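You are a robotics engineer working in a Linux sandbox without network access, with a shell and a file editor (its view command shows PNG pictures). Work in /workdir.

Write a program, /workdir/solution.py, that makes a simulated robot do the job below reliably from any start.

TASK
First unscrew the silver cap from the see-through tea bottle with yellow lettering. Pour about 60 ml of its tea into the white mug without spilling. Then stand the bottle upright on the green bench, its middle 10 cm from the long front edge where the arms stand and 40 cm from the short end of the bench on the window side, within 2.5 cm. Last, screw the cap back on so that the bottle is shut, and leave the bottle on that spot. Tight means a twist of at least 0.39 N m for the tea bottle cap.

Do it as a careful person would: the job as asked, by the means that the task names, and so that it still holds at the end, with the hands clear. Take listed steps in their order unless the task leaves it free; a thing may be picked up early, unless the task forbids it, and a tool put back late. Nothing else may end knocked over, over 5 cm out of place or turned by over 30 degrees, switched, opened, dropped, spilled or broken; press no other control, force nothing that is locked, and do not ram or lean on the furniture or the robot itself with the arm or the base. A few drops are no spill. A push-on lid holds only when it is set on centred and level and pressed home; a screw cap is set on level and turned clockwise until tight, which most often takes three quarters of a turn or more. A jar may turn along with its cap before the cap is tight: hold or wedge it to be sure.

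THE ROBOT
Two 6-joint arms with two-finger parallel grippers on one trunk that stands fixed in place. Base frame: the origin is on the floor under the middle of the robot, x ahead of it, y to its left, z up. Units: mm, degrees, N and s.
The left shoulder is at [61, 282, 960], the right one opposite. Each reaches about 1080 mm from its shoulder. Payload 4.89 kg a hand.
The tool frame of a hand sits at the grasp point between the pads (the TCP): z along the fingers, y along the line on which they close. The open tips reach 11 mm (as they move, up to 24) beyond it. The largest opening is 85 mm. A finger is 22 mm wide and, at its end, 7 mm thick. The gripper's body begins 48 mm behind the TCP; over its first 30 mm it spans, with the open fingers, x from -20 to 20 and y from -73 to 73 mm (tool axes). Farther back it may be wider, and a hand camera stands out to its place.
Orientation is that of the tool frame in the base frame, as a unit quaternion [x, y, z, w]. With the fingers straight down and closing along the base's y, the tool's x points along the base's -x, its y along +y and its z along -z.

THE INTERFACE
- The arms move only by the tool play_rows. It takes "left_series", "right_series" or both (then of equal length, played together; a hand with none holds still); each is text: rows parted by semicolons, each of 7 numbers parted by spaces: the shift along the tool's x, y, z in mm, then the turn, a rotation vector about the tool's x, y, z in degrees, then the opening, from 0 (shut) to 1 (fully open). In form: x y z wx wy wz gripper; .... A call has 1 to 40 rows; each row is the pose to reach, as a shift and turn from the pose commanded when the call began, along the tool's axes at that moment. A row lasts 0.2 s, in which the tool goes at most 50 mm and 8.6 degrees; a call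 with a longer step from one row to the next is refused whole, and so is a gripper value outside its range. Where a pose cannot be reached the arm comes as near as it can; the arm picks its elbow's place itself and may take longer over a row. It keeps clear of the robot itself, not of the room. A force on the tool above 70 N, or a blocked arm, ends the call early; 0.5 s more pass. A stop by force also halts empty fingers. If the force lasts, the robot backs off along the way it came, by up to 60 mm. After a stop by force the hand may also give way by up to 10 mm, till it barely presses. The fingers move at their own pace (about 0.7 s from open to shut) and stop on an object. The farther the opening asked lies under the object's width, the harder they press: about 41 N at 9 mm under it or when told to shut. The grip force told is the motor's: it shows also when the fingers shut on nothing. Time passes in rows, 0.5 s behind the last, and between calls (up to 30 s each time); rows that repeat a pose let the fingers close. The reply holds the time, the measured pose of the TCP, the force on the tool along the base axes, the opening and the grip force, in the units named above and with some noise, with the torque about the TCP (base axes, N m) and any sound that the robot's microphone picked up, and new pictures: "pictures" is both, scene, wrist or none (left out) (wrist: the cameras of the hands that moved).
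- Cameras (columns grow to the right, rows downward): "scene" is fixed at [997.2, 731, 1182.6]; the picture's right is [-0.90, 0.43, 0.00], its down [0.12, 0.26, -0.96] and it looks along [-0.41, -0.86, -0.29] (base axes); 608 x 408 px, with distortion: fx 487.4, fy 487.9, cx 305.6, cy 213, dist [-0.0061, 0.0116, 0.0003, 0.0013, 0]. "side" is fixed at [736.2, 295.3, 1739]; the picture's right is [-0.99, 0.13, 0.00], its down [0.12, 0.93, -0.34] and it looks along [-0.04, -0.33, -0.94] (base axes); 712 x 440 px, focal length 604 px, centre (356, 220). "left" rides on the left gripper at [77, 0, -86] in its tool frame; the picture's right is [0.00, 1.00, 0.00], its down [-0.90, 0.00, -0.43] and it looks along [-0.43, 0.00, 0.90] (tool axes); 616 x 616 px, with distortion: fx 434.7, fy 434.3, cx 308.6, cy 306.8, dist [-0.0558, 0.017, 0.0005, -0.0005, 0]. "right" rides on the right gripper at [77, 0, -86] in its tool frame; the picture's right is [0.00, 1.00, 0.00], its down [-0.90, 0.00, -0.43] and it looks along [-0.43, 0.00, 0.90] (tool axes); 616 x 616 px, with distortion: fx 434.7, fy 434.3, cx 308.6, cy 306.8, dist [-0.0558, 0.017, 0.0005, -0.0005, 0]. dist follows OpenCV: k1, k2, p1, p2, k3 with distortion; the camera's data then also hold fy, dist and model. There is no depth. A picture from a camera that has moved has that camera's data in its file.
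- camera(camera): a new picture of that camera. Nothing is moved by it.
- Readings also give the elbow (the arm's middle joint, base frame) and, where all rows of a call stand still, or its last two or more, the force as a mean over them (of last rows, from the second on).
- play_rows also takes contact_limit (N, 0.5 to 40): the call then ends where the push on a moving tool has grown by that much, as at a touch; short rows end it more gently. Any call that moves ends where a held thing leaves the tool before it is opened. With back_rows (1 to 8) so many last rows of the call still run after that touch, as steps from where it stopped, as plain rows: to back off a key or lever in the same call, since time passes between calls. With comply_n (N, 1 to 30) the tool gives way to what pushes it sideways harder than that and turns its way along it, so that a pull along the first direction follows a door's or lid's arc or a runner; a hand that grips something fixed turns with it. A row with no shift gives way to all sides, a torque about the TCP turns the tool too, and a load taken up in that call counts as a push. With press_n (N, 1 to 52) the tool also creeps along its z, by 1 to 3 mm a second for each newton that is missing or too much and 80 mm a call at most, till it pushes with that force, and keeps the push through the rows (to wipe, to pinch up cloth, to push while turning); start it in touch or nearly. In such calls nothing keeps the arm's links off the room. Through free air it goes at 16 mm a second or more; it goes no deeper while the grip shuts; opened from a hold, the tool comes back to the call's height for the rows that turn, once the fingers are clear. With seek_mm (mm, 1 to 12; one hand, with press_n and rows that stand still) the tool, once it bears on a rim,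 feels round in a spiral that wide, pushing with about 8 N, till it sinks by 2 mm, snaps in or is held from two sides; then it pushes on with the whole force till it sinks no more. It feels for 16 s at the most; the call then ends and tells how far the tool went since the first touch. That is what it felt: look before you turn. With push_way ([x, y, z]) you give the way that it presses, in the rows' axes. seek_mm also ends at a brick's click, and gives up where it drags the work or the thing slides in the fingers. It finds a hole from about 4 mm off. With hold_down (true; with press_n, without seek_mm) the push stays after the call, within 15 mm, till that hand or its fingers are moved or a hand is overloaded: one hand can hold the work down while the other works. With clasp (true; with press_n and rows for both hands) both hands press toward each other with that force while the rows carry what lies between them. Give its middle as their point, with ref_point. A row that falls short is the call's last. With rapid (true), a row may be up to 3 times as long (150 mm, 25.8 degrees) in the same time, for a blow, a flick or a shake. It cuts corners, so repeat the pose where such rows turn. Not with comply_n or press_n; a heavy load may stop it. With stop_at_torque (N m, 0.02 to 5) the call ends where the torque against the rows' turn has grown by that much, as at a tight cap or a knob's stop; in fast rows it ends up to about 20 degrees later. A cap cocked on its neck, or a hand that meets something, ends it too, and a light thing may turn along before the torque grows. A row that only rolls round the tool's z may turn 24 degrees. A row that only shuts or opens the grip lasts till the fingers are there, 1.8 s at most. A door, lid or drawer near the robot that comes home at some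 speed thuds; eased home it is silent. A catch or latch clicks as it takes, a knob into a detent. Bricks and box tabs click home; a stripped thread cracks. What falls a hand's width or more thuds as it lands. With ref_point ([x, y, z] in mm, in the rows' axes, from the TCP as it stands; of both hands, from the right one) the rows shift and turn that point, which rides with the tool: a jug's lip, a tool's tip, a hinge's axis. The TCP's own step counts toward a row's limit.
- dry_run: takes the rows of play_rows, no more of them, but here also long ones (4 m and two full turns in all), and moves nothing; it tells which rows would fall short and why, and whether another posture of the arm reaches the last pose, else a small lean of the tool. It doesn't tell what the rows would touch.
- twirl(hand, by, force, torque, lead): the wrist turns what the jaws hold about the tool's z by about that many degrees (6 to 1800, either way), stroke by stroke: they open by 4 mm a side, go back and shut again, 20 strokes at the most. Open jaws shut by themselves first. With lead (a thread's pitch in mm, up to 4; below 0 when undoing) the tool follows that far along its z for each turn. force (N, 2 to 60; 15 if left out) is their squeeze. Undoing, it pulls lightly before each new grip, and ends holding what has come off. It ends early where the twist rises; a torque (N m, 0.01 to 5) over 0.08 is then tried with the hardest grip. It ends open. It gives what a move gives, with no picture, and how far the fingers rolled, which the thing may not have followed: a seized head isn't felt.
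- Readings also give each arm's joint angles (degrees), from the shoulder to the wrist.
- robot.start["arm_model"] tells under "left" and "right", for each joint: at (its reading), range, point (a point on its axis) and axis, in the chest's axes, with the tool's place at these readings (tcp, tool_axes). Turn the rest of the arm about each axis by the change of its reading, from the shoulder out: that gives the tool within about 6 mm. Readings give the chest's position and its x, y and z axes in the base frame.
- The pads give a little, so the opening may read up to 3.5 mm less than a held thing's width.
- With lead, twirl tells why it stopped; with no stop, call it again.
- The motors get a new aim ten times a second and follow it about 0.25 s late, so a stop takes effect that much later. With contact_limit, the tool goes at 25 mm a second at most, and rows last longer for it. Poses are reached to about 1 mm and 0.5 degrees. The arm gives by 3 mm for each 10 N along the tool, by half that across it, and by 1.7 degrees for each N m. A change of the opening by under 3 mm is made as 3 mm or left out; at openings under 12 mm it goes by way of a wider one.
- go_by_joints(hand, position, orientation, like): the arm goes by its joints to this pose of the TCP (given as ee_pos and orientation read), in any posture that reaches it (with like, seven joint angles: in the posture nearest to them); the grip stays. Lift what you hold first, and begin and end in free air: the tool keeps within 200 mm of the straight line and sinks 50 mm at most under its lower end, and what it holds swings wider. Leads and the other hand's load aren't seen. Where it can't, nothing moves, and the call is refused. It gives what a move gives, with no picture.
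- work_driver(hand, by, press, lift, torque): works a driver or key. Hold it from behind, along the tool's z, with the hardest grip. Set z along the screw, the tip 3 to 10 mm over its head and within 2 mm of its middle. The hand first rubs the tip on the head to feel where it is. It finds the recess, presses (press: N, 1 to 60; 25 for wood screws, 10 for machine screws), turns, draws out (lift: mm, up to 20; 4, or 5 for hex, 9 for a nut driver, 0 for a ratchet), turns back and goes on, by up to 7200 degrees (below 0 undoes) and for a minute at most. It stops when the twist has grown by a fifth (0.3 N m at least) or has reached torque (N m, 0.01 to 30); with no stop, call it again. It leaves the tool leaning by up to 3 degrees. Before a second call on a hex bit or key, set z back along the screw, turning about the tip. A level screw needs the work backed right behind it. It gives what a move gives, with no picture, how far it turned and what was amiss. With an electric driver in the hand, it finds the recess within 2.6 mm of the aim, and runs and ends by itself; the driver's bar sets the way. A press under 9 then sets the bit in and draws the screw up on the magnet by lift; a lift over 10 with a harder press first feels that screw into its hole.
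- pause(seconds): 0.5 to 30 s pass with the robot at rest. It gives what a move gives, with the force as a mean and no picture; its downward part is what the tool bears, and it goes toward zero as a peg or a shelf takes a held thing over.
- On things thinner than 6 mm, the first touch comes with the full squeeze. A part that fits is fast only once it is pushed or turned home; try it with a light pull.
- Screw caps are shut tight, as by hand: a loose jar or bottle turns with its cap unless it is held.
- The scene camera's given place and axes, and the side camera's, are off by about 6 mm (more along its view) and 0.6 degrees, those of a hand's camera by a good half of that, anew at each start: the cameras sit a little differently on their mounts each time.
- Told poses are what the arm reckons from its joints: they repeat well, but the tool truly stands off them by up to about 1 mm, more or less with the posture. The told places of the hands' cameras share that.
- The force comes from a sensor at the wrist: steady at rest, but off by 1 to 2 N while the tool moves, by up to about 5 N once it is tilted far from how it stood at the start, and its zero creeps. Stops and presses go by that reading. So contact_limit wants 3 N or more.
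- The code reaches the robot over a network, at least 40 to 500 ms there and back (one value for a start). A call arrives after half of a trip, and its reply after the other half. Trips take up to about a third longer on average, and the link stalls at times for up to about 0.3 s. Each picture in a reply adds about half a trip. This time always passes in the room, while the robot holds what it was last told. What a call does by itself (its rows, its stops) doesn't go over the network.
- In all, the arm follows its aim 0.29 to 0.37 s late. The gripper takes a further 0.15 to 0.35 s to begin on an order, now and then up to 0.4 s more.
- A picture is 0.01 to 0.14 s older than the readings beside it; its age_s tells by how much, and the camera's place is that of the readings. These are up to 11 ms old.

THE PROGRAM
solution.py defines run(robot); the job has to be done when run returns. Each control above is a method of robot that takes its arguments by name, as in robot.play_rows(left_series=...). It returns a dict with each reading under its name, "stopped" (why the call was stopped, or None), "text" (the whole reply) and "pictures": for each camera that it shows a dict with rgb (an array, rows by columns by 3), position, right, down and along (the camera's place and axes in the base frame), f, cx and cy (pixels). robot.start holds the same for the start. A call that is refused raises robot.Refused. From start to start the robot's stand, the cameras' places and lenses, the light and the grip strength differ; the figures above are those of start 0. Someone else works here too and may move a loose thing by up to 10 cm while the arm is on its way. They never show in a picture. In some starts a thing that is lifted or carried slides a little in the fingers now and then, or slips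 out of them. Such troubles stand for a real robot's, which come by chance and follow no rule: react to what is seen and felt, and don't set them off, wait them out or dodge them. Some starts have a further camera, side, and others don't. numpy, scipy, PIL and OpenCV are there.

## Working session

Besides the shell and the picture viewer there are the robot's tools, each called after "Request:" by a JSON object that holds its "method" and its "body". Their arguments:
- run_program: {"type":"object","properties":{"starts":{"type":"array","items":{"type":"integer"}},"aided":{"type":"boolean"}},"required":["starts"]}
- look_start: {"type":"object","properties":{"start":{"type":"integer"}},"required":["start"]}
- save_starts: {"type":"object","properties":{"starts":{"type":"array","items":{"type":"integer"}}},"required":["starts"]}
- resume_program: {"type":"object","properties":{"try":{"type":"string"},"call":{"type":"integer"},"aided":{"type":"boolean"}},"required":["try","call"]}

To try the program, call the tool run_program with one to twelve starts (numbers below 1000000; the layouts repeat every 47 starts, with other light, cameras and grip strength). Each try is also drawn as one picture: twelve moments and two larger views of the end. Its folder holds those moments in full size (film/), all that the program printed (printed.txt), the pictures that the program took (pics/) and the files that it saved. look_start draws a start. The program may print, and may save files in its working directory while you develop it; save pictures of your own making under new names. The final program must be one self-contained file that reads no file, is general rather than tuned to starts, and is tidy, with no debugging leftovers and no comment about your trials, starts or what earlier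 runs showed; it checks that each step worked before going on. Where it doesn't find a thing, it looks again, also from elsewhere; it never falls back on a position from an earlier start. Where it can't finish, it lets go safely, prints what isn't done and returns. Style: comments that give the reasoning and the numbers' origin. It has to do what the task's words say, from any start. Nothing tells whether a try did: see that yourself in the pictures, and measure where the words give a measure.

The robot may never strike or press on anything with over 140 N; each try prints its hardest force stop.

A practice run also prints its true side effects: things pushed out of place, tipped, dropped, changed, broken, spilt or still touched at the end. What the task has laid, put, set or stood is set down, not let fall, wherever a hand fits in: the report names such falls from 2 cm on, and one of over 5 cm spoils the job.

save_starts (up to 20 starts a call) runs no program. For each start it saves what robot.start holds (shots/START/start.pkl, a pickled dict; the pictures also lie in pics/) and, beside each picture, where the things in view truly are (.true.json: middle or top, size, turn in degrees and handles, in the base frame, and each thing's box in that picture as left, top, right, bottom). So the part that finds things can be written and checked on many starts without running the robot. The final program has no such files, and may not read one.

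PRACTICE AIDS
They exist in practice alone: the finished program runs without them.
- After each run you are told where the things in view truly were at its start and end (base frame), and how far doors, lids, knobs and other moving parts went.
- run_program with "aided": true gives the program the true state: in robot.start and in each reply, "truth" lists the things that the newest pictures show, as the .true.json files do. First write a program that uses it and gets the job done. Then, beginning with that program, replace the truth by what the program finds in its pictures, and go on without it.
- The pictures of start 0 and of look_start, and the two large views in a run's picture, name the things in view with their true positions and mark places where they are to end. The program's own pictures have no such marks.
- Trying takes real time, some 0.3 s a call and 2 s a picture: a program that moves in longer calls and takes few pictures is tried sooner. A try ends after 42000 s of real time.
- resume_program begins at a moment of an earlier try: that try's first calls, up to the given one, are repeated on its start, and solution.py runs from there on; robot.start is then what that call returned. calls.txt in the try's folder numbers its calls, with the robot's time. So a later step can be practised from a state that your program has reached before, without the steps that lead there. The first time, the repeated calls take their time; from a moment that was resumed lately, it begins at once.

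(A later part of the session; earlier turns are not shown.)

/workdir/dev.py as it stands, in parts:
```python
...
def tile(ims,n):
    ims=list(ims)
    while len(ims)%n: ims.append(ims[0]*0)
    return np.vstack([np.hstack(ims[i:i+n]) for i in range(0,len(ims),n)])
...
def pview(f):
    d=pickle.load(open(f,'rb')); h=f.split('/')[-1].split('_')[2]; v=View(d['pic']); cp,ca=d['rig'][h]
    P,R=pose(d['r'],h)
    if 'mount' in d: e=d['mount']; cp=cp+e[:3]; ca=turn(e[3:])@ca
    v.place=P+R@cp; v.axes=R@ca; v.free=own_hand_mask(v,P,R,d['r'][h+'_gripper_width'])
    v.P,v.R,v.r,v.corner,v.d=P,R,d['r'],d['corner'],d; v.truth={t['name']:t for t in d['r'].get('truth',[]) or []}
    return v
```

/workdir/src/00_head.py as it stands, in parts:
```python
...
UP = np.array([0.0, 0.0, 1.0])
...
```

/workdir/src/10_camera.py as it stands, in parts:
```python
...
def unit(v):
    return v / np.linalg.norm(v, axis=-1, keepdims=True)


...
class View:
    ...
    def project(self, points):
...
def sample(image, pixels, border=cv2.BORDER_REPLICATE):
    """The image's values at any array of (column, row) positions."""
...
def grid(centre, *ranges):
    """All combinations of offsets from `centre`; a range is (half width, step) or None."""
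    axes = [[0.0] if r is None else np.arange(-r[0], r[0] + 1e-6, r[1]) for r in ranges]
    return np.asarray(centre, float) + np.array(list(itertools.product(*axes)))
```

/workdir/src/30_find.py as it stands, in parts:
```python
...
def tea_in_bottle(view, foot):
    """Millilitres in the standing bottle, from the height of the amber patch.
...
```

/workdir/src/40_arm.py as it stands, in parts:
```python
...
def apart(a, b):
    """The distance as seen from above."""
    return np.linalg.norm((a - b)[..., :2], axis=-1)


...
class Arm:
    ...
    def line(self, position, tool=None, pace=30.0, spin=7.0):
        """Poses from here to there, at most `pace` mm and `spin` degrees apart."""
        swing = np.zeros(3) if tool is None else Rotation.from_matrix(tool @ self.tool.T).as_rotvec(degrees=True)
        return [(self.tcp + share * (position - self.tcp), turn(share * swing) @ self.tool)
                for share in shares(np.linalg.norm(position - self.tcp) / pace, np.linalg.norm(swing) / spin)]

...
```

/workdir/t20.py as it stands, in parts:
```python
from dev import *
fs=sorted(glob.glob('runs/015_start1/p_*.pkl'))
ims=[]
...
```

```bash
cd /workdir; for s in 0 2 3 4; do echo == $s; grep -E "^>|TEA|Trouble|!!|Poured|SOUND|check_aim|unscrewed|seek" runs/018_start$s/printed.txt | cut -c1-170; done
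```

```text
== 0
> get_ready 0.0 call 0
   p_05_right_seek_bottle 18.7 SHUT_BOTTLE [741.7  30.1 759.8] q 0.88 ([740.0, 30.0, 850.0], 0)
   TEA 103.54689386231966
   TEA 102.03892938859657
   TEA 101.03361973944784
   TEA 111.58937105550955
> unscrew 76.3 call 65
     unscrewed left 102.6 [739.1  29.7 945.1] F [ 0.9  1.  -0.2] T [0.01, 0.05, -0.02] w 78.0 40.4 q6 159.4
> lay_cap 107.3 call 79
> pour_down_to 133.7 call 88 90.11380935035639
   p_23_left_seek 138.4 MUG [ 891.3 -101.9  761.1] q 0.77 ([890.0, -118.0, 807.0], 0)
> lift_bottle 138.4 call 91
   !! slid tea bottle [ 8.4 -0.3  0.4] [ 4.1 -0.4 -1. ] tilt 1 z 1004.9 149.4 call 95
   p_24_left_check_aim 153.3 MUG [ 890.5 -102.3  760.6] q 0.82 ([890.0, -118.0, 807.0], 0)
   p_24_left_check_aim 153.3 held OPEN_BOTTLE mid [ 6.8  0.4 -2.7] axis [89.   0.2 -1. ] q 0.68 (array([ 4.6, -0.3, -1.1]), 1)
   p_25_left_check_aim 163.1 MUG [ 890.5 -102.3  760.7] q 0.87 ([890.0, -118.0, 807.0], 0)
   p_25_left_check_aim 163.1 held OPEN_BOTTLE mid [ 3.9 -0.2  0.4] axis [88.3  0.2 -1.7] q 0.65 (array([ 4.4, -0.1, -0.2]), 79)
   p_26_left_check_aim 169.5 MUG [ 890.4 -102.3  760.8] q 0.94 ([890.0, -118.0, 807.0], 0)
   p_26_left_check_aim 169.5 held OPEN_BOTTLE mid [ 2.5 -0.1 -0.6] axis [88.6 -0.1 -1.4] q 0.70 (array([ 4.2, -0.2, -1.2]), 83)
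   p_27_left_check_aim 176.4 MUG [ 890.4 -102.2  761. ] q 0.93 ([890.0, -118.0, 807.0], 0)
   p_27_left_check_aim 176.4 held OPEN_BOTTLE mid [ 2.5 -0.2 -0.8] axis [88.9 -0.2 -1.1] q 0.71 (array([ 5.1, -0.3, -1.3]), 88)
> stand_bottle 197.9 call 115 [750.6  99.4 760.6]
   !! slid tea bottle [ 4.1 -0.4 -1. ] [-3.7 -0.5 -3.6] tilt 2 z 1007.6 205.6 call 117
   TEA 48.254863159139255
Poured 63 ml of 112.
   p_37_left_seek 252.7 CAP [856.5 184.5 761.9] q 0.95 ([857.0, 186.0, 769.0], 0)
> fetch_cap 252.7 call 152
> seat_cap 275.8 call 166
> tighten 308.9 call 180
== 2
> get_ready 0.0 call 0
   p_05_right_seek_bottle 20.7 SHUT_BOTTLE [741.9  80.6 753.9] q 0.80 ([740.0, 80.0, 850.0], 0)
   TEA 86.95928465136556
> unscrew 45.1 call 35
     unscrewed left 72.1 [738.6  80.1 944.7] F [0.5 1.2 0.1] T [0.01, 0.03, -0.01] w 78.1 40.5 q6 159.1
> lay_cap 76.7 call 49
> pour_down_to 103.3 call 58 92.6580191788159
   p_14_left_seek 108.1 MUG [890.  -50.8 761.2] q 0.93 ([890.0, -68.0, 807.0], 0)
> lift_bottle 108.1 call 61
   p_15_left_check_aim 123.6 MUG [889.4 -50.8 761. ] q 0.94 ([890.0, -68.0, 807.0], 0)
   p_15_left_check_aim 123.6 held OPEN_BOTTLE mid [ 9.4  0.2 -1.6] axis [89.9  0.   0.1] q 0.64 (array([8.8, 0.2, 1.1]), 0)
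   p_16_left_check_aim 133.9 MUG [889.4 -50.7 761.1] q 0.93 ([890.0, -68.0, 807.0], 0)
   p_16_left_check_aim 133.9 held OPEN_BOTTLE mid [11.  -0.2 -0.2] axis [89.5  0.2 -0.5] q 0.68 (array([ 8.5, -0.3,  0.4]), 81)
   p_17_left_check_aim 140.3 MUG [889.3 -50.8 761.1] q 0.94 ([890.0, -68.0, 807.0], 0)
   p_17_left_check_aim 140.3 held OPEN_BOTTLE mid [ 8.5 -0.4 -0.3] axis [89.7 -0.1 -0.2] q 0.72 (array([ 8.8, -0.1,  0.4]), 85)
   p_18_left_check_aim 147.7 MUG [889.4 -50.7 761.1] q 0.93 ([890.0, -68.0, 807.0], 0)
   p_18_left_check_aim 147.7 held OPEN_BOTTLE mid [ 9.  -0.2 -0.4] axis [89.8 -0.2 -0.1] q 0.73 (array([8.5, 0.1, 0.8]), 90)
> stand_bottle 170.1 call 85 [750.8 149.6 761.1]
Trouble in trying to pour the tea: the bench wasn't felt under the bottle.
> let_go 197.2 call 97
> stand_bottle 197.2 call 97 [739.3  79.6 761.1]
   !! moved tea bottle [739.0, 79.0, 852.0] [745.0, 81.0, 850.0] tilt 0 222.4
   TEA 4.021238596594933
Poured 83 ml of 87.
> lift_bottle 250.2 call 131
> stand_bottle 258.3 call 134 [750.8 149.6 761.2]
   TEA 4.523893421169295
   p_40_left_seek 313.3 CAP [856.3 235.7 762.2] q 0.92 ([857.0, 237.0, 769.0], 0)
> fetch_cap 313.3 call 171
> seat_cap 337.2 call 185
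> tighten 371.9 call 199
== 3
> get_ready 0.0 call 0
   p_05_right_seek_bottle 21.9 SHUT_BOTTLE [695.1  30.  757.9] q 0.87 ([690.0, 30.0, 850.0], 0)
   TEA 84.9486653530681
> unscrew 47.6 call 35
     unscrewed left 76.2 [689.   30.4 944.9] F [-0.4  0.5 -0.2] T [-0.01, -0.04, -0.01] w 77.6 37.3 q6 158.6
> lay_cap 81.2 call 49
> pour_down_to 108.9 call 58 92.92023444897038
   p_14_left_seek 113.7 MUG [ 839.6 -100.8  761.6] q 0.81 ([840.0, -118.0, 807.0], 0)
> lift_bottle 113.7 call 61
   p_15_left_check_aim 129.8 MUG [ 839.2 -101.   761.4] q 0.91 ([840.0, -118.0, 807.0], 0)
   p_15_left_check_aim 129.8 held OPEN_BOTTLE mid [ 9.7  0.3 -1. ] axis [88.9 -0.   1.1] q 0.69 (array([ 8.7, -0.2,  0.9]), 0)
   p_16_left_check_aim 140.5 MUG [ 839.6 -100.8  761.5] q 0.91 ([840.0, -118.0, 807.0], 0)
   p_16_left_check_aim 140.5 held OPEN_BOTTLE mid [ 7.7 -0.4  0.6] axis [89.8 -0.  -0.2] q 0.65 (array([ 9. , -1.1,  0.7]), 81)
   p_17_left_check_aim 147.3 MUG [ 839.6 -100.9  761.5] q 0.95 ([840.0, -118.0, 807.0], 0)
   p_17_left_check_aim 147.3 held OPEN_BOTTLE mid [ 7.7 -0.4  0.4] axis [89.5 -0.4 -0.2] q 0.65 (array([ 8.3, -0.4,  0.3]), 85)
   p_18_left_check_aim 155.1 MUG [ 839.7 -100.8  761.5] q 0.93 ([840.0, -118.0, 807.0], 0)
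   p_18_left_check_aim 155.1 held OPEN_BOTTLE mid [ 8.3 -0.3  0.1] axis [89.7 -0.2 -0.2] q 0.69 (array([ 9.2, -0.5,  0.3]), 90)
> stand_bottle 178.1 call 85 [699.   99.6 761.2]
   TEA 6.0318578948923935
Poured 79 ml of 85.
   p_28_left_seek 238.8 CAP [802.  184.4 762.5] q 0.93 ([804.0, 185.0, 769.0], 0)
> fetch_cap 238.8 call 122
> seat_cap 264.0 call 136
   !! slid tea bottle cap [1.4 0.4 8.5] [ 1.4 -0.  16.7] tilt 1 z 996.7 269.3 call 137
> tighten 301.1 call 150
== 4
> get_ready 0.0 call 0
   p_05_right_seek_bottle 20.2 SHUT_BOTTLE [792.3  27.6 760.1] q 0.88 ([790.0, 30.0, 850.0], 0)
   TEA 92.99114254625795
   TEA 58.30795965062659
> unscrew 54.8 call 45
     unscrewed left 80.8 [788.6  30.  944.3] F [ 1.5  1.3 -0.6] T [0.04, 0.1, -0.01] w 78.0 37.3 q6 160.1
> lay_cap 85.3 call 59
> pour_down_to 111.5 call 68 110.0
   p_17_left_seek 115.8 MUG [ 941.  -100.2  760.9] q 0.89 ([940.0, -118.0, 807.0], 0)
> lift_bottle 115.8 call 71
   p_18_left_check_aim 130.5 MUG [ 940.8 -101.1  760.7] q 0.88 ([940.0, -118.0, 807.0], 0)
   p_18_left_check_aim 130.5 held OPEN_BOTTLE mid [10.   0.4  1.1] axis [89.9  0.1  0. ] q 0.74 (array([ 9.2, -1.8,  0.1]), 0)
   p_19_left_check_aim 140.7 MUG [ 940.7 -101.   761. ] q 0.95 ([940.0, -118.0, 807.0], 0)
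   p_19_left_check_aim 140.7 held OPEN_BOTTLE mid [10.9 -0.4  0.8] axis [89.6 -0.2 -0.3] q 0.69 (array([11.6, -1. ,  0.3]), 83)
   p_20_left_check_aim 146.9 MUG [ 940.7 -101.1  760.9] q 0.97 ([940.0, -118.0, 807.0], 0)
   p_20_left_check_aim 146.9 held OPEN_BOTTLE mid [10.9 -0.3  0.9] axis [89.6 -0.1 -0.4] q 0.72 (array([11.2, -0.9,  0.9]), 87)
   p_21_left_check_aim 159.8 MUG [ 940.5 -101.   761.7] q 0.90 ([940.0, -118.0, 807.0], 0)
   p_21_left_check_aim 159.8 held OPEN_BOTTLE mid [16.5 -0.3  0.7] axis [89.2  0.2 -0.8] q 0.72 (array([11.5, -0.6,  1.2]), 100)
> stand_bottle 188.9 call 97 [801.4  99.  761.2]
Trouble in trying to pour the tea: the bench wasn't felt under the bottle.
> let_go 214.7 call 109
> stand_bottle 214.7 call 109 [790.5  28.1 761.2]
   TEA 5.026548245743663
Poured 53 ml of 58.
> lift_bottle 263.4 call 143
> stand_bottle 271.3 call 146 [801.4  99.  761.3]
Trouble in trying to stand the bottle on its spot: the bench wasn't felt under the bottle.
> let_go 294.7 call 158
> stand_bottle 294.7 call 158 [790.5  29.3 761.3]
   TEA 5.026548245743663
> lift_bottle 343.1 call 192
> stand_bottle 351.0 call 195 [801.4  99.  761.5]
Trouble in trying to stand the bottle on its spot: the bench wasn't felt under the bottle.
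> let_go 374.6 call 207
> stand_bottle 374.6 call 207 [791.   29.7 761.5]
   TEA 2.0106192982974584
> lift_bottle 424.0 call 241
> stand_bottle 431.9 call 244 [801.4  99.  761.6]
Trouble in trying to stand the bottle on its spot: the bench wasn't felt under the bottle.
> let_go 456.4 call 256
> stand_bottle 456.4 call 256 [792.5  29.1 761.6]
   TEA 4.523893421169295
> lift_bottle 507.8 call 290
> stand_bottle 515.7 call 293 [801.4  99.  761.4]
   TEA 0.5026548245743562
   p_79_left_seek 567.7 CAP [881.9 210.4 761.5] q 0.93 ([882.0, 210.0, 769.0], 0)
> fetch_cap 567.7 call 330
> seat_cap 589.7 call 344
> tighten 635.0 call 358
```

```bash
cd /workdir; sed -n 1,30p runs/018_start0/printed.txt | cut -c1-170;  echo; sed -n 1,16p runs/018_start4/printed.txt | cut -c1-170; echo; grep -A14 "stand_bottle 170.1" runs/018_start2/printed.txt | cut -c1-210; grep -A14 "stand_bottle 188.9" runs/018_start4/printed.txt | cut -c1-210;  sed -n 86,100p runs/018_start2/calls.txt
```

```text
> get_ready 0.0 call 0
   p_05_right_seek_bottle 18.7 SHUT_BOTTLE [741.7  30.1 759.8] q 0.88 ([740.0, 30.0, 850.0], 0)
   p_06_right_approach_bottle 22.0 SHUT_BOTTLE [741.9  30.5 760.7] q 0.85 ([740.0, 30.0, 850.0], 0)
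   p_07_right_approach_bottle 24.8 SHUT_BOTTLE [748.6  33.2 761. ] q 0.85 ([740.0, 30.0, 850.0], 0)
   TEA 103.54689386231966
   p_08_right_approach_bottle 28.1 SHUT_BOTTLE [740.5  29.9 760.5] q 0.84 ([740.0, 30.0, 850.0], 0)
   p_09_right_approach_bottle 33.6 SHUT_BOTTLE [742.2  30.2 760.8] q 0.87 ([740.0, 30.0, 850.0], 0)
   p_10_right_approach_bottle 36.4 SHUT_BOTTLE [748.8  33.3 761.2] q 0.84 ([740.0, 30.0, 850.0], 0)
   TEA 102.03892938859657
   p_11_right_approach_bottle 39.8 SHUT_BOTTLE [740.4  29.4 760.8] q 0.85 ([740.0, 30.0, 850.0], 0)
   p_12_right_approach_bottle 45.3 SHUT_BOTTLE [741.5  30.1 760.7] q 0.87 ([740.0, 30.0, 850.0], 0)
   p_13_right_approach_bottle 48.0 SHUT_BOTTLE [749.5  33.9 761.1] q 0.85 ([740.0, 30.0, 850.0], 0)
   TEA 101.03361973944784
   p_14_right_approach_bottle 51.4 SHUT_BOTTLE [740.1  29.9 760.6] q 0.85 ([740.0, 30.0, 850.0], 0)
   p_15_right_approach_bottle 56.9 SHUT_BOTTLE [741.8  30.3 760.7] q 0.85 ([740.0, 30.0, 850.0], 0)
   p_16_right_approach_bottle 59.6 SHUT_BOTTLE [741.1  30.2 760.9] q 0.84 ([740.0, 30.0, 850.0], 0)
   TEA 111.58937105550955
   p_17_right_approach_bottle 62.8 SHUT_BOTTLE [740.4  29.9 760.8] q 0.86 ([740.0, 30.0, 850.0], 0)
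   p_18_right_approach_bottle 66.0 SHUT_BOTTLE [740.5  29.9 760.6] q 0.83 ([740.0, 30.0, 850.0], 0)
   p_19_right_approach_bottle 68.8 SHUT_BOTTLE [739.9  29.6 760.6] q 0.81 ([740.0, 30.0, 850.0], 0)
> unscrew 76.3 call 65
   p_21_left_grip_cap 85.1 CAP [739.   29.2 923.4] q 0.99 ([740.0, 30.0, 933.0], 0)
   p_22_left_grip_cap 87.8 CAP [739.1  29.2 923.7] q 1.00 ([740.0, 30.0, 933.0], 0)
     unscrewed left 102.6 [739.1  29.7 945.1] F [ 0.9  1.  -0.2] T [0.01, 0.05, -0.02] w 78.0 40.4 q6 159.4
> lay_cap 107.3 call 79
   stop 127.4 call 85 stopped in row 18 (left hand): the force on the tool changed by as much as was asked; the commanded pose now lies on the row's lin [856.0, 184.2, 77
> pour_down_to 133.7 call 88 90.11380935035639
   p_23_left_seek 138.4 MUG [ 891.3 -101.9  761.1] q 0.77 ([890.0, -118.0, 807.0], 0)
> lift_bottle 138.4 call 91
   !! slid tea bottle [ 8.4 -0.3  0.4] [ 4.1 -0.4 -1. ] tilt 1 z 1004.9 149.4 call 95

> get_ready 0.0 call 0
   p_05_right_seek_bottle 20.2 SHUT_BOTTLE [792.3  27.6 760.1] q 0.88 ([790.0, 30.0, 850.0], 0)
   p_06_right_approach_bottle 23.5 SHUT_BOTTLE [793.6  28.6 761.2] q 0.83 ([790.0, 30.0, 850.0], 0)
   p_07_right_approach_bottle 26.2 SHUT_BOTTLE [800.8  32.4 761.5] q 0.85 ([790.0, 30.0, 850.0], 0)
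   TEA 92.99114254625795
   p_08_right_approach_bottle 29.6 SHUT_BOTTLE [791.3  28.2 761.1] q 0.85 ([790.0, 30.0, 850.0], 0)
   p_09_right_approach_bottle 35.1 SHUT_BOTTLE [793.3  28.7 761. ] q 0.87 ([790.0, 30.0, 850.0], 0)
   p_10_right_approach_bottle 37.8 SHUT_BOTTLE [802.6  33.3 761.9] q 0.85 ([790.0, 30.0, 850.0], 0)
   TEA 58.30795965062659
   p_11_right_approach_bottle 41.3 SHUT_BOTTLE [797.1  31.3 761.6] q 0.80 ([790.0, 30.0, 850.0], 0)
   p_12_right_approach_bottle 44.4 SHUT_BOTTLE [790.9  28.1 761.3] q 0.85 ([790.0, 30.0, 850.0], 0)
   p_13_right_approach_bottle 47.2 SHUT_BOTTLE [790.6  28.  761.2] q 0.79 ([790.0, 30.0, 850.0], 0)
> unscrew 54.8 call 45
   p_15_left_grip_cap 63.5 CAP [788.7  29.7 922.9] q 1.00 ([790.0, 30.0, 933.0], 0)
   p_16_left_grip_cap 66.1 CAP [788.6  29.8 923.2] q 0.99 ([790.0, 30.0, 933.0], 0)
     unscrewed left 80.8 [788.6  30.  944.3] F [ 1.5  1.3 -0.6] T [0.04, 0.1, -0.01] w 78.0 37.3 q6 160.1

> stand_bottle 170.1 call 85 [750.8 149.6 761.1]
   p_19_left_stand_bottle 178.9 held OPEN_BOTTLE mid [10.3  0.6 -1.1] axis [89.5 -0.4  0.3] q 0.73 (array([8.2, 0. , 1. ]), 0)
   p_20_left_stand_bottle 185.2 held OPEN_BOTTLE mid [ 9.5  0.7 -1.2] axis [89.7 -0.2 -0.3] q 0.84 (array([ 8.7, -0.4,  0.4]), 0)
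   p_21_left_stand_bottle 189.6 held OPEN_BOTTLE mid [-34.5   0.3  -1.2] axis [86.1 -0.4  3.9] q 0.71 (array([9. , 0.1, 1.2]), 0)
Trouble in trying to pour the tea: the bench wasn't felt under the bottle.
> let_go 197.2 call 97
> stand_bottle 197.2 call 97 [739.3  79.6 761.1]
   p_22_left_stand_bottle 202.6 held OPEN_BOTTLE mid [11.9  0.2  0. ] axis [89.3 -0.1 -0.7] q 0.71 (array([8.5, 0.1, 1.2]), 5)
   p_23_left_stand_bottle 210.6 held OPEN_BOTTLE mid [10.1  0.9 -0.3] axis [89.8 -0.2 -0.1] q 0.83 (array([8.5, 0. , 0.9]), 0)
   p_24_left_stand_bottle 215.1 held OPEN_BOTTLE mid [-9.3  0.3  0.3] axis [86.9 -0.6  3.1] q 0.78 (array([ 8.7, -0.1,  0.6]), 0)
   stop 221.2 call 109 stopped in row 16 (right hand): the force on the tool changed by as much as was asked; the commanded pose now lies on the row's li [738.8, 79.3, 843.2]
   p_25_left_stand_bottle 222.4 held OPEN_BOTTLE mid [10.   0.6 -0.3] axis [89.8 -0.  -0.2] q 0.83 (array([8.8, 0.3, 0.6]), 4)
   !! moved tea bottle [739.0, 79.0, 852.0] [745.0, 81.0, 850.0] tilt 0 222.4
   p_26_right_approach_bottle 231.8 OPEN_BOTTLE [747.5  81.4 761. ] q 0.88 ([745.0, 81.0, 850.0], 0)
   p_27_right_approach_bottle 234.7 OPEN_BOTTLE [744.6  80.6 760.8] q 0.88 ([745.0, 81.0, 850.0], 0)
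> stand_bottle 188.9 call 97 [801.4  99.  761.2]
   p_22_left_stand_bottle 197.7 held OPEN_BOTTLE mid [10.3  0.6 -1.1] axis [89.8 -0.  -0.2] q 0.82 (array([ 8.6, -2. ,  0.5]), 1)
   p_23_left_stand_bottle 203.3 held OPEN_BOTTLE mid [ 9.8  0.6 -1.3] axis [89.6  0.1 -0.3] q 0.83 (array([ 9. , -1.8,  0. ]), 0)
   p_24_left_stand_bottle 207.6 held OPEN_BOTTLE mid [-37.4   0.1  -2.2] axis [87.  -0.1  3. ] q 0.65 (array([ 8.6, -1.7, -0.3]), 0)
Trouble in trying to pour the tea: the bench wasn't felt under the bottle.
> let_go 214.7 call 109
> stand_bottle 214.7 call 109 [790.5  28.1 761.2]
   p_25_left_stand_bottle 219.9 held OPEN_BOTTLE mid [10.2  0.3 -0.7] axis [89.9 -0.  -0.1] q 0.82 (array([ 9.3, -2.1, -0.2]), 3)
   p_26_left_stand_bottle 227.7 held OPEN_BOTTLE mid [ 9.4  0.3 -0.7] axis [89.7  0.1 -0.2] q 0.80 (array([ 9.1, -1.6, -0.5]), 0)
   p_27_left_stand_bottle 231.9 held OPEN_BOTTLE mid [ 8.2  0.4 -0.7] axis [89.3  0.3 -0.6] q 0.79 (array([ 9.1, -2.3,  0.3]), 0)
   stop 236.3 call 121 stopped in row 11 (right hand): the force on the tool changed by as much as was asked; the commanded pose now lies on the row's li [790.8, 29.0, 841.0]
   p_28_left_stand_bottle 237.4 held OPEN_BOTTLE mid [ 8.7  0.3 -0.9] axis [89.8  0.1 -0.1] q 0.80 (array([ 9. , -2.1, -0.3]), 0)
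   p_29_right_approach_bottle 246.1 OPEN_BOTTLE [793.7  29.3 760. ] q 0.88 ([790.0, 31.0, 850.0], 0)
   p_30_right_approach_bottle 248.8 OPEN_BOTTLE [793.5  29.6 761.3] q 0.87 ([790.0, 31.0, 850.0], 0)
   TEA 5.026548245743663
86 173.1 s play_rows
87 177.7 s play_rows
88 178.9 s pause
89 179.1 s camera
90 184.0 s play_rows
91 185.2 s pause
92 185.3 s camera
93 188.4 s play_rows
94 189.6 s pause
95 189.8 s camera
96 192.9 s play_rows
97 197.2 s play_rows
98 198.6 s play_rows
99 201.4 s play_rows
100 202.6 s pause
```

```bash
cd /workdir; cat > t23.py <<'E'
from dev import *
ims=[]
for s in (0,2,3,4):
  for f in sorted(glob.glob(f'runs/018_start{s}/p_*approach*.pkl')):
    v=pview(f); t=v.truth['tea bottle']; foot=np.array(t['centre'])-90*UP
    gap=apart(foot,v.P)
    if abs(gap-160)>12: continue
    c=v.project(foot+12*UP).astype(int)
    im=v.rgb[c[1]-60:c[1]+60,c[0]-80:c[0]+80,::-1]
    im=cv2.resize(im,None,fx=2.8,fy=2.8,interpolation=cv2.INTER_CUBIC)
    cv2.putText(im,f'{s} {f.split("/")[-1][2:4]} {tea_in_bottle(v,foot)}'[:12],(2,14),0,0.5,(0,0,255),1)
    ims.append(im)
cv2.imwrite('v/a.png',tile(ims[:16],4))
E
python3 t23.py
```

```text
(no output)
```

View /workdir/v/a.png

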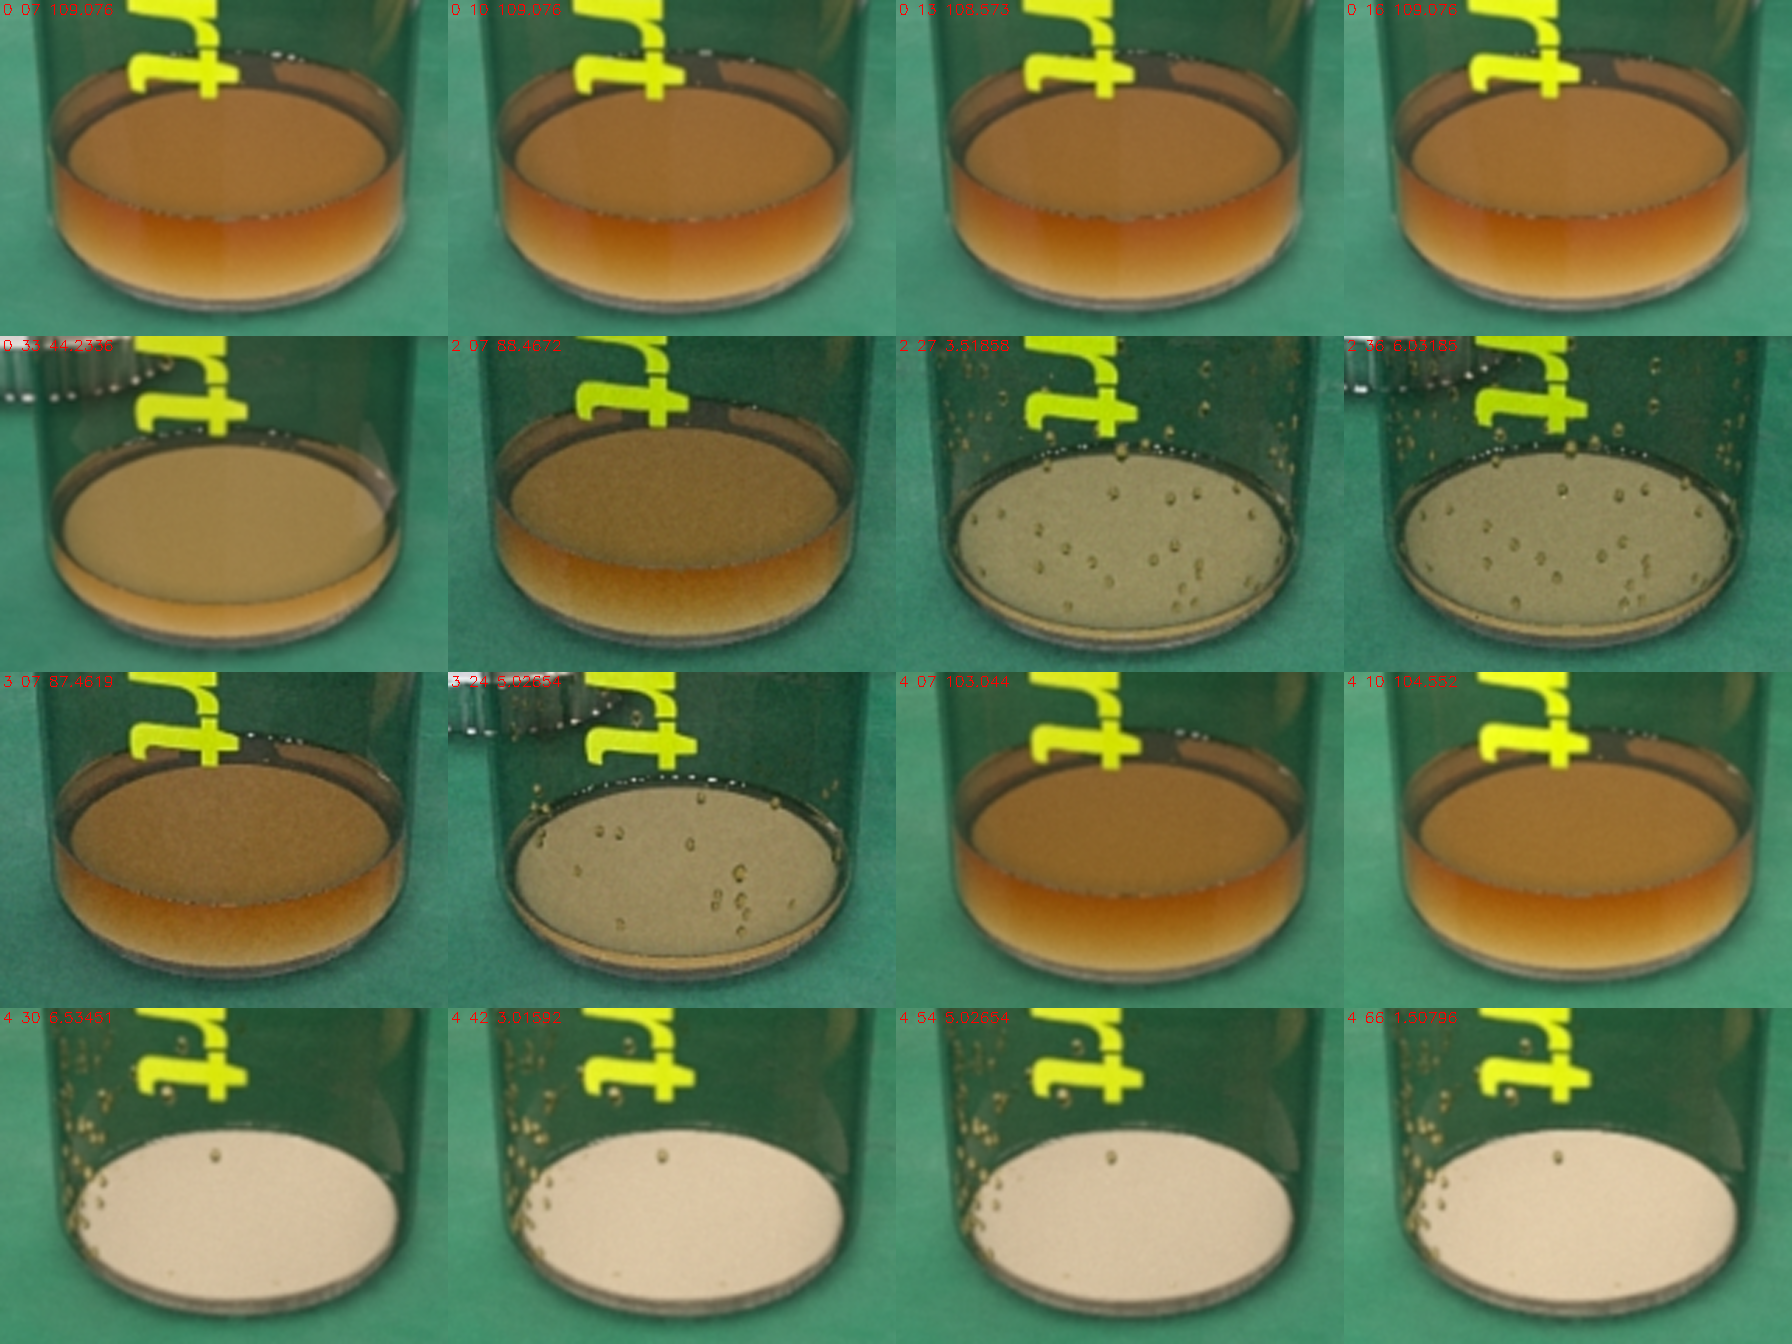

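```bash
cd /workdir; cat > t24.py <<'E'
from dev import *
import matplotlib; matplotlib.use('Agg'); import matplotlib.pyplot as plt
cases=[('018_start0',7),('018_start0',33),('018_start2',7),('018_start2',27),('018_start3',24),('018_start4',7),('018_start4',30),('015_start1',8),('015_start1',23)]
fig,ax=plt.subplots(len(cases),3,figsize=(19,2.1*len(cases)))
for i,(r,n) in enumerate(cases):
    v=pview(glob.glob(f'runs/{r}/p_{n:02d}_*')[0]); foot=np.array(v.truth['tea bottle']['centre'])-90*UP
    front=unit((v.place-foot)*[1,1,0]); side=np.cross(UP,front)
    hs=np.arange(-6,36,0.1)
    for k,span in enumerate(((-45,45),(125,235))):
        a=np.radians(np.linspace(*span,61)); ring=foot+40*(np.cos(a)[:,None]*front+np.sin(a)[:,None]*side)
        p=np.median(sample(v.log,v.project(ring[None]+hs[:,None,None]*UP)),axis=1)
        for c in range(3): ax[i,k].plot(hs,p[:,c],'rgb'[c])
        ax[i,k].grid(); ax[i,k].set_ylabel(f'{r[-6:]} {n}')
    rs=np.arange(34,50,0.1)
    d=apart(v.place,foot)
    for sg,ls in ((1,'-'),(-1,'--')):
        an=np.arccos(rs/d)[:,None,None]
        pts=foot+rs[:,None,None]*(np.cos(an)*front+sg*np.sin(an)*side)+np.linspace(35,85,30)[None,:,None]*UP
        p=np.median(sample(v.log,v.project(pts)),axis=1)
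        for c in range(3): ax[i,2].plot(rs,p[:,c],'rgb'[c],ls=ls)
    ax[i,2].grid()
plt.tight_layout(); plt.savefig('v/a.png',dpi=95)
E
python3 t24.py
```

```text
Traceback (most recent call last):
  File "/workdir/t24.py", line 2, in <module>
    import matplotlib; matplotlib.use('Agg'); import matplotlib.pyplot as plt
    ^^^^^^^^^^^^^^^^^
ModuleNotFoundError: No module named 'matplotlib'
```

View /workdir/v/a.png

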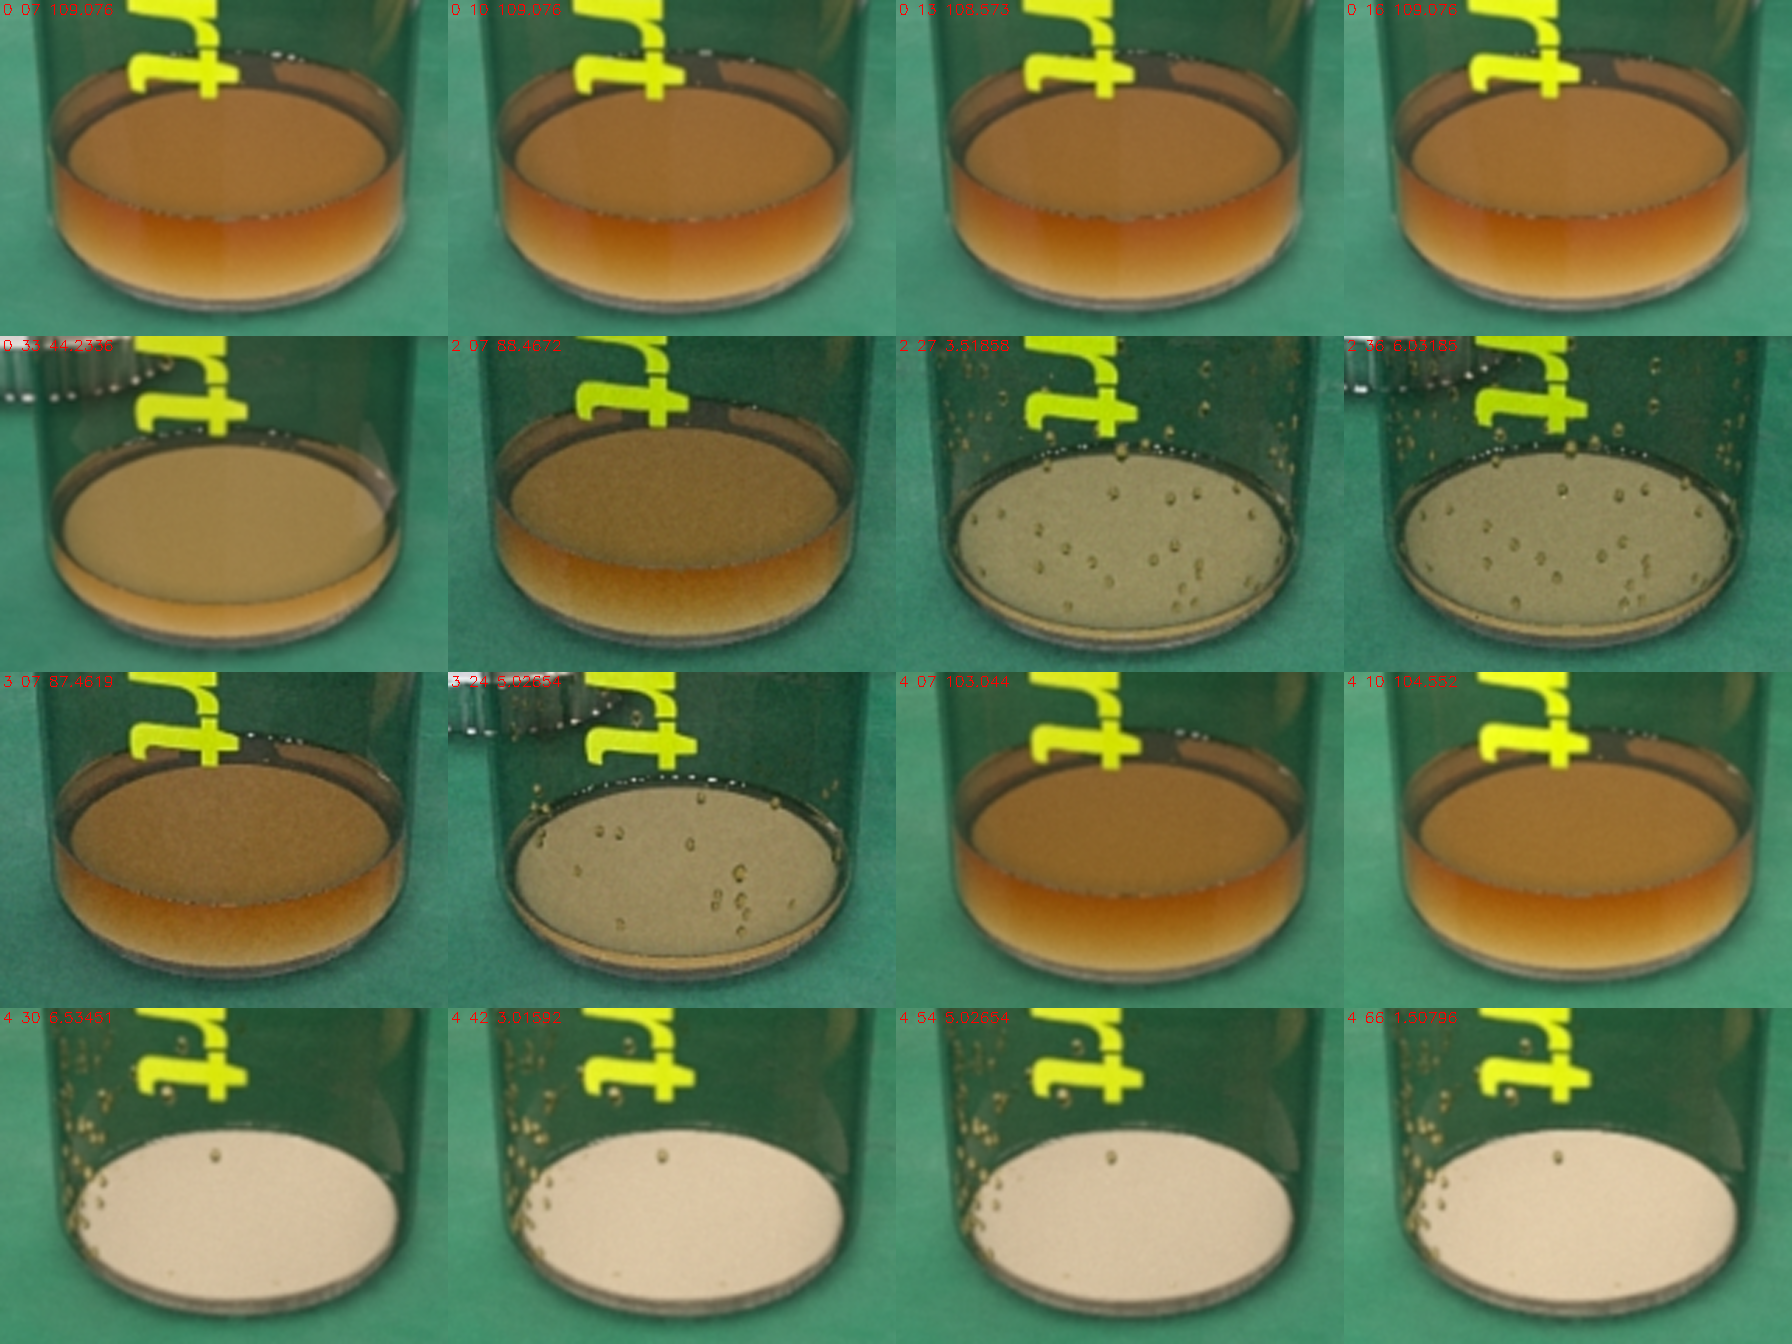

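```bash
cd /workdir; cat >> dev.py <<'E'
def plot(x,ys,label='',w=600,h=150,step=5,yr=None):
    im=np.full((h,w,3),255,np.uint8); lo,hi=yr or (min(np.min(y) for y,_ in ys),max(np.max(y) for y,_ in ys))
    X=lambda a:((np.asarray(a)-x[0])/(x[-1]-x[0])*(w-1)); Y=lambda a:(h-12-(np.asarray(a)-lo)/(hi-lo+1e-9)*(h-16))
    for t in np.arange(np.ceil(x[0]/step)*step,x[-1],step):
        cv2.line(im,(int(X(t)),0),(int(X(t)),h),(215,215,215),1); cv2.putText(im,'%g'%t,(int(X(t))+1,h-2),0,0.35,(0,0,0),1)
    for y,c in ys: cv2.polylines(im,[np.column_stack([X(x),Y(y)]).astype(np.int32)],False,c,1,cv2.LINE_AA)
    cv2.putText(im,f'{label} [{lo:.2f},{hi:.2f}]',(w-210,12),0,0.4,(0,0,0),1); cv2.rectangle(im,(0,0),(w-1,h-1),(0,0,0),1); return im
RGB=[(0,0,255),(0,160,0),(255,0,0)]
E
cat > t24.py <<'E'
from dev import *
cases=[('018_start0',7),('018_start0',33),('018_start2',7),('018_start2',27),('018_start3',24),('018_start4',7),('018_start4',30),('015_start1',8),('015_start1',23)]
ims=[]
for i,(r,n) in enumerate(cases):
    v=pview(glob.glob(f'runs/{r}/p_{n:02d}_*')[0]); foot=np.array(v.truth['tea bottle']['centre'])-90*UP
    front=unit((v.place-foot)*[1,1,0]); side=np.cross(UP,front)
    hs=np.arange(-6,36,0.1)
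    for k,span in enumerate(((-45,45),(125,235))):
        a=np.radians(np.linspace(*span,61)); ring=foot+40*(np.cos(a)[:,None]*front+np.sin(a)[:,None]*side)
        p=np.median(sample(v.log,v.project(ring[None]+hs[:,None,None]*UP)),axis=1)
        ims.append(plot(hs,[(p[:,c],RGB[c]) for c in range(3)],f'{r[-6:]} {n}'))
    rs=np.arange(34,50,0.1)
    d=apart(v.place,foot); ys=[]
    for sg in (1,-1):
        an=np.arccos(rs/d)[:,None,None]
        pts=foot+rs[:,None,None]*(np.cos(an)*front+sg*np.sin(an)*side)+np.linspace(35,85,30)[None,:,None]*UP
        p=np.median(sample(v.log,v.project(pts)),axis=1)
        ys+=[(p[:,c],RGB[c]) for c in range(3)]
    ims.append(plot(rs,ys,'wall',step=2))
cv2.imwrite('v/a.png',tile(ims,3))
E
python3 t24.py
```

```text
(no output)
```

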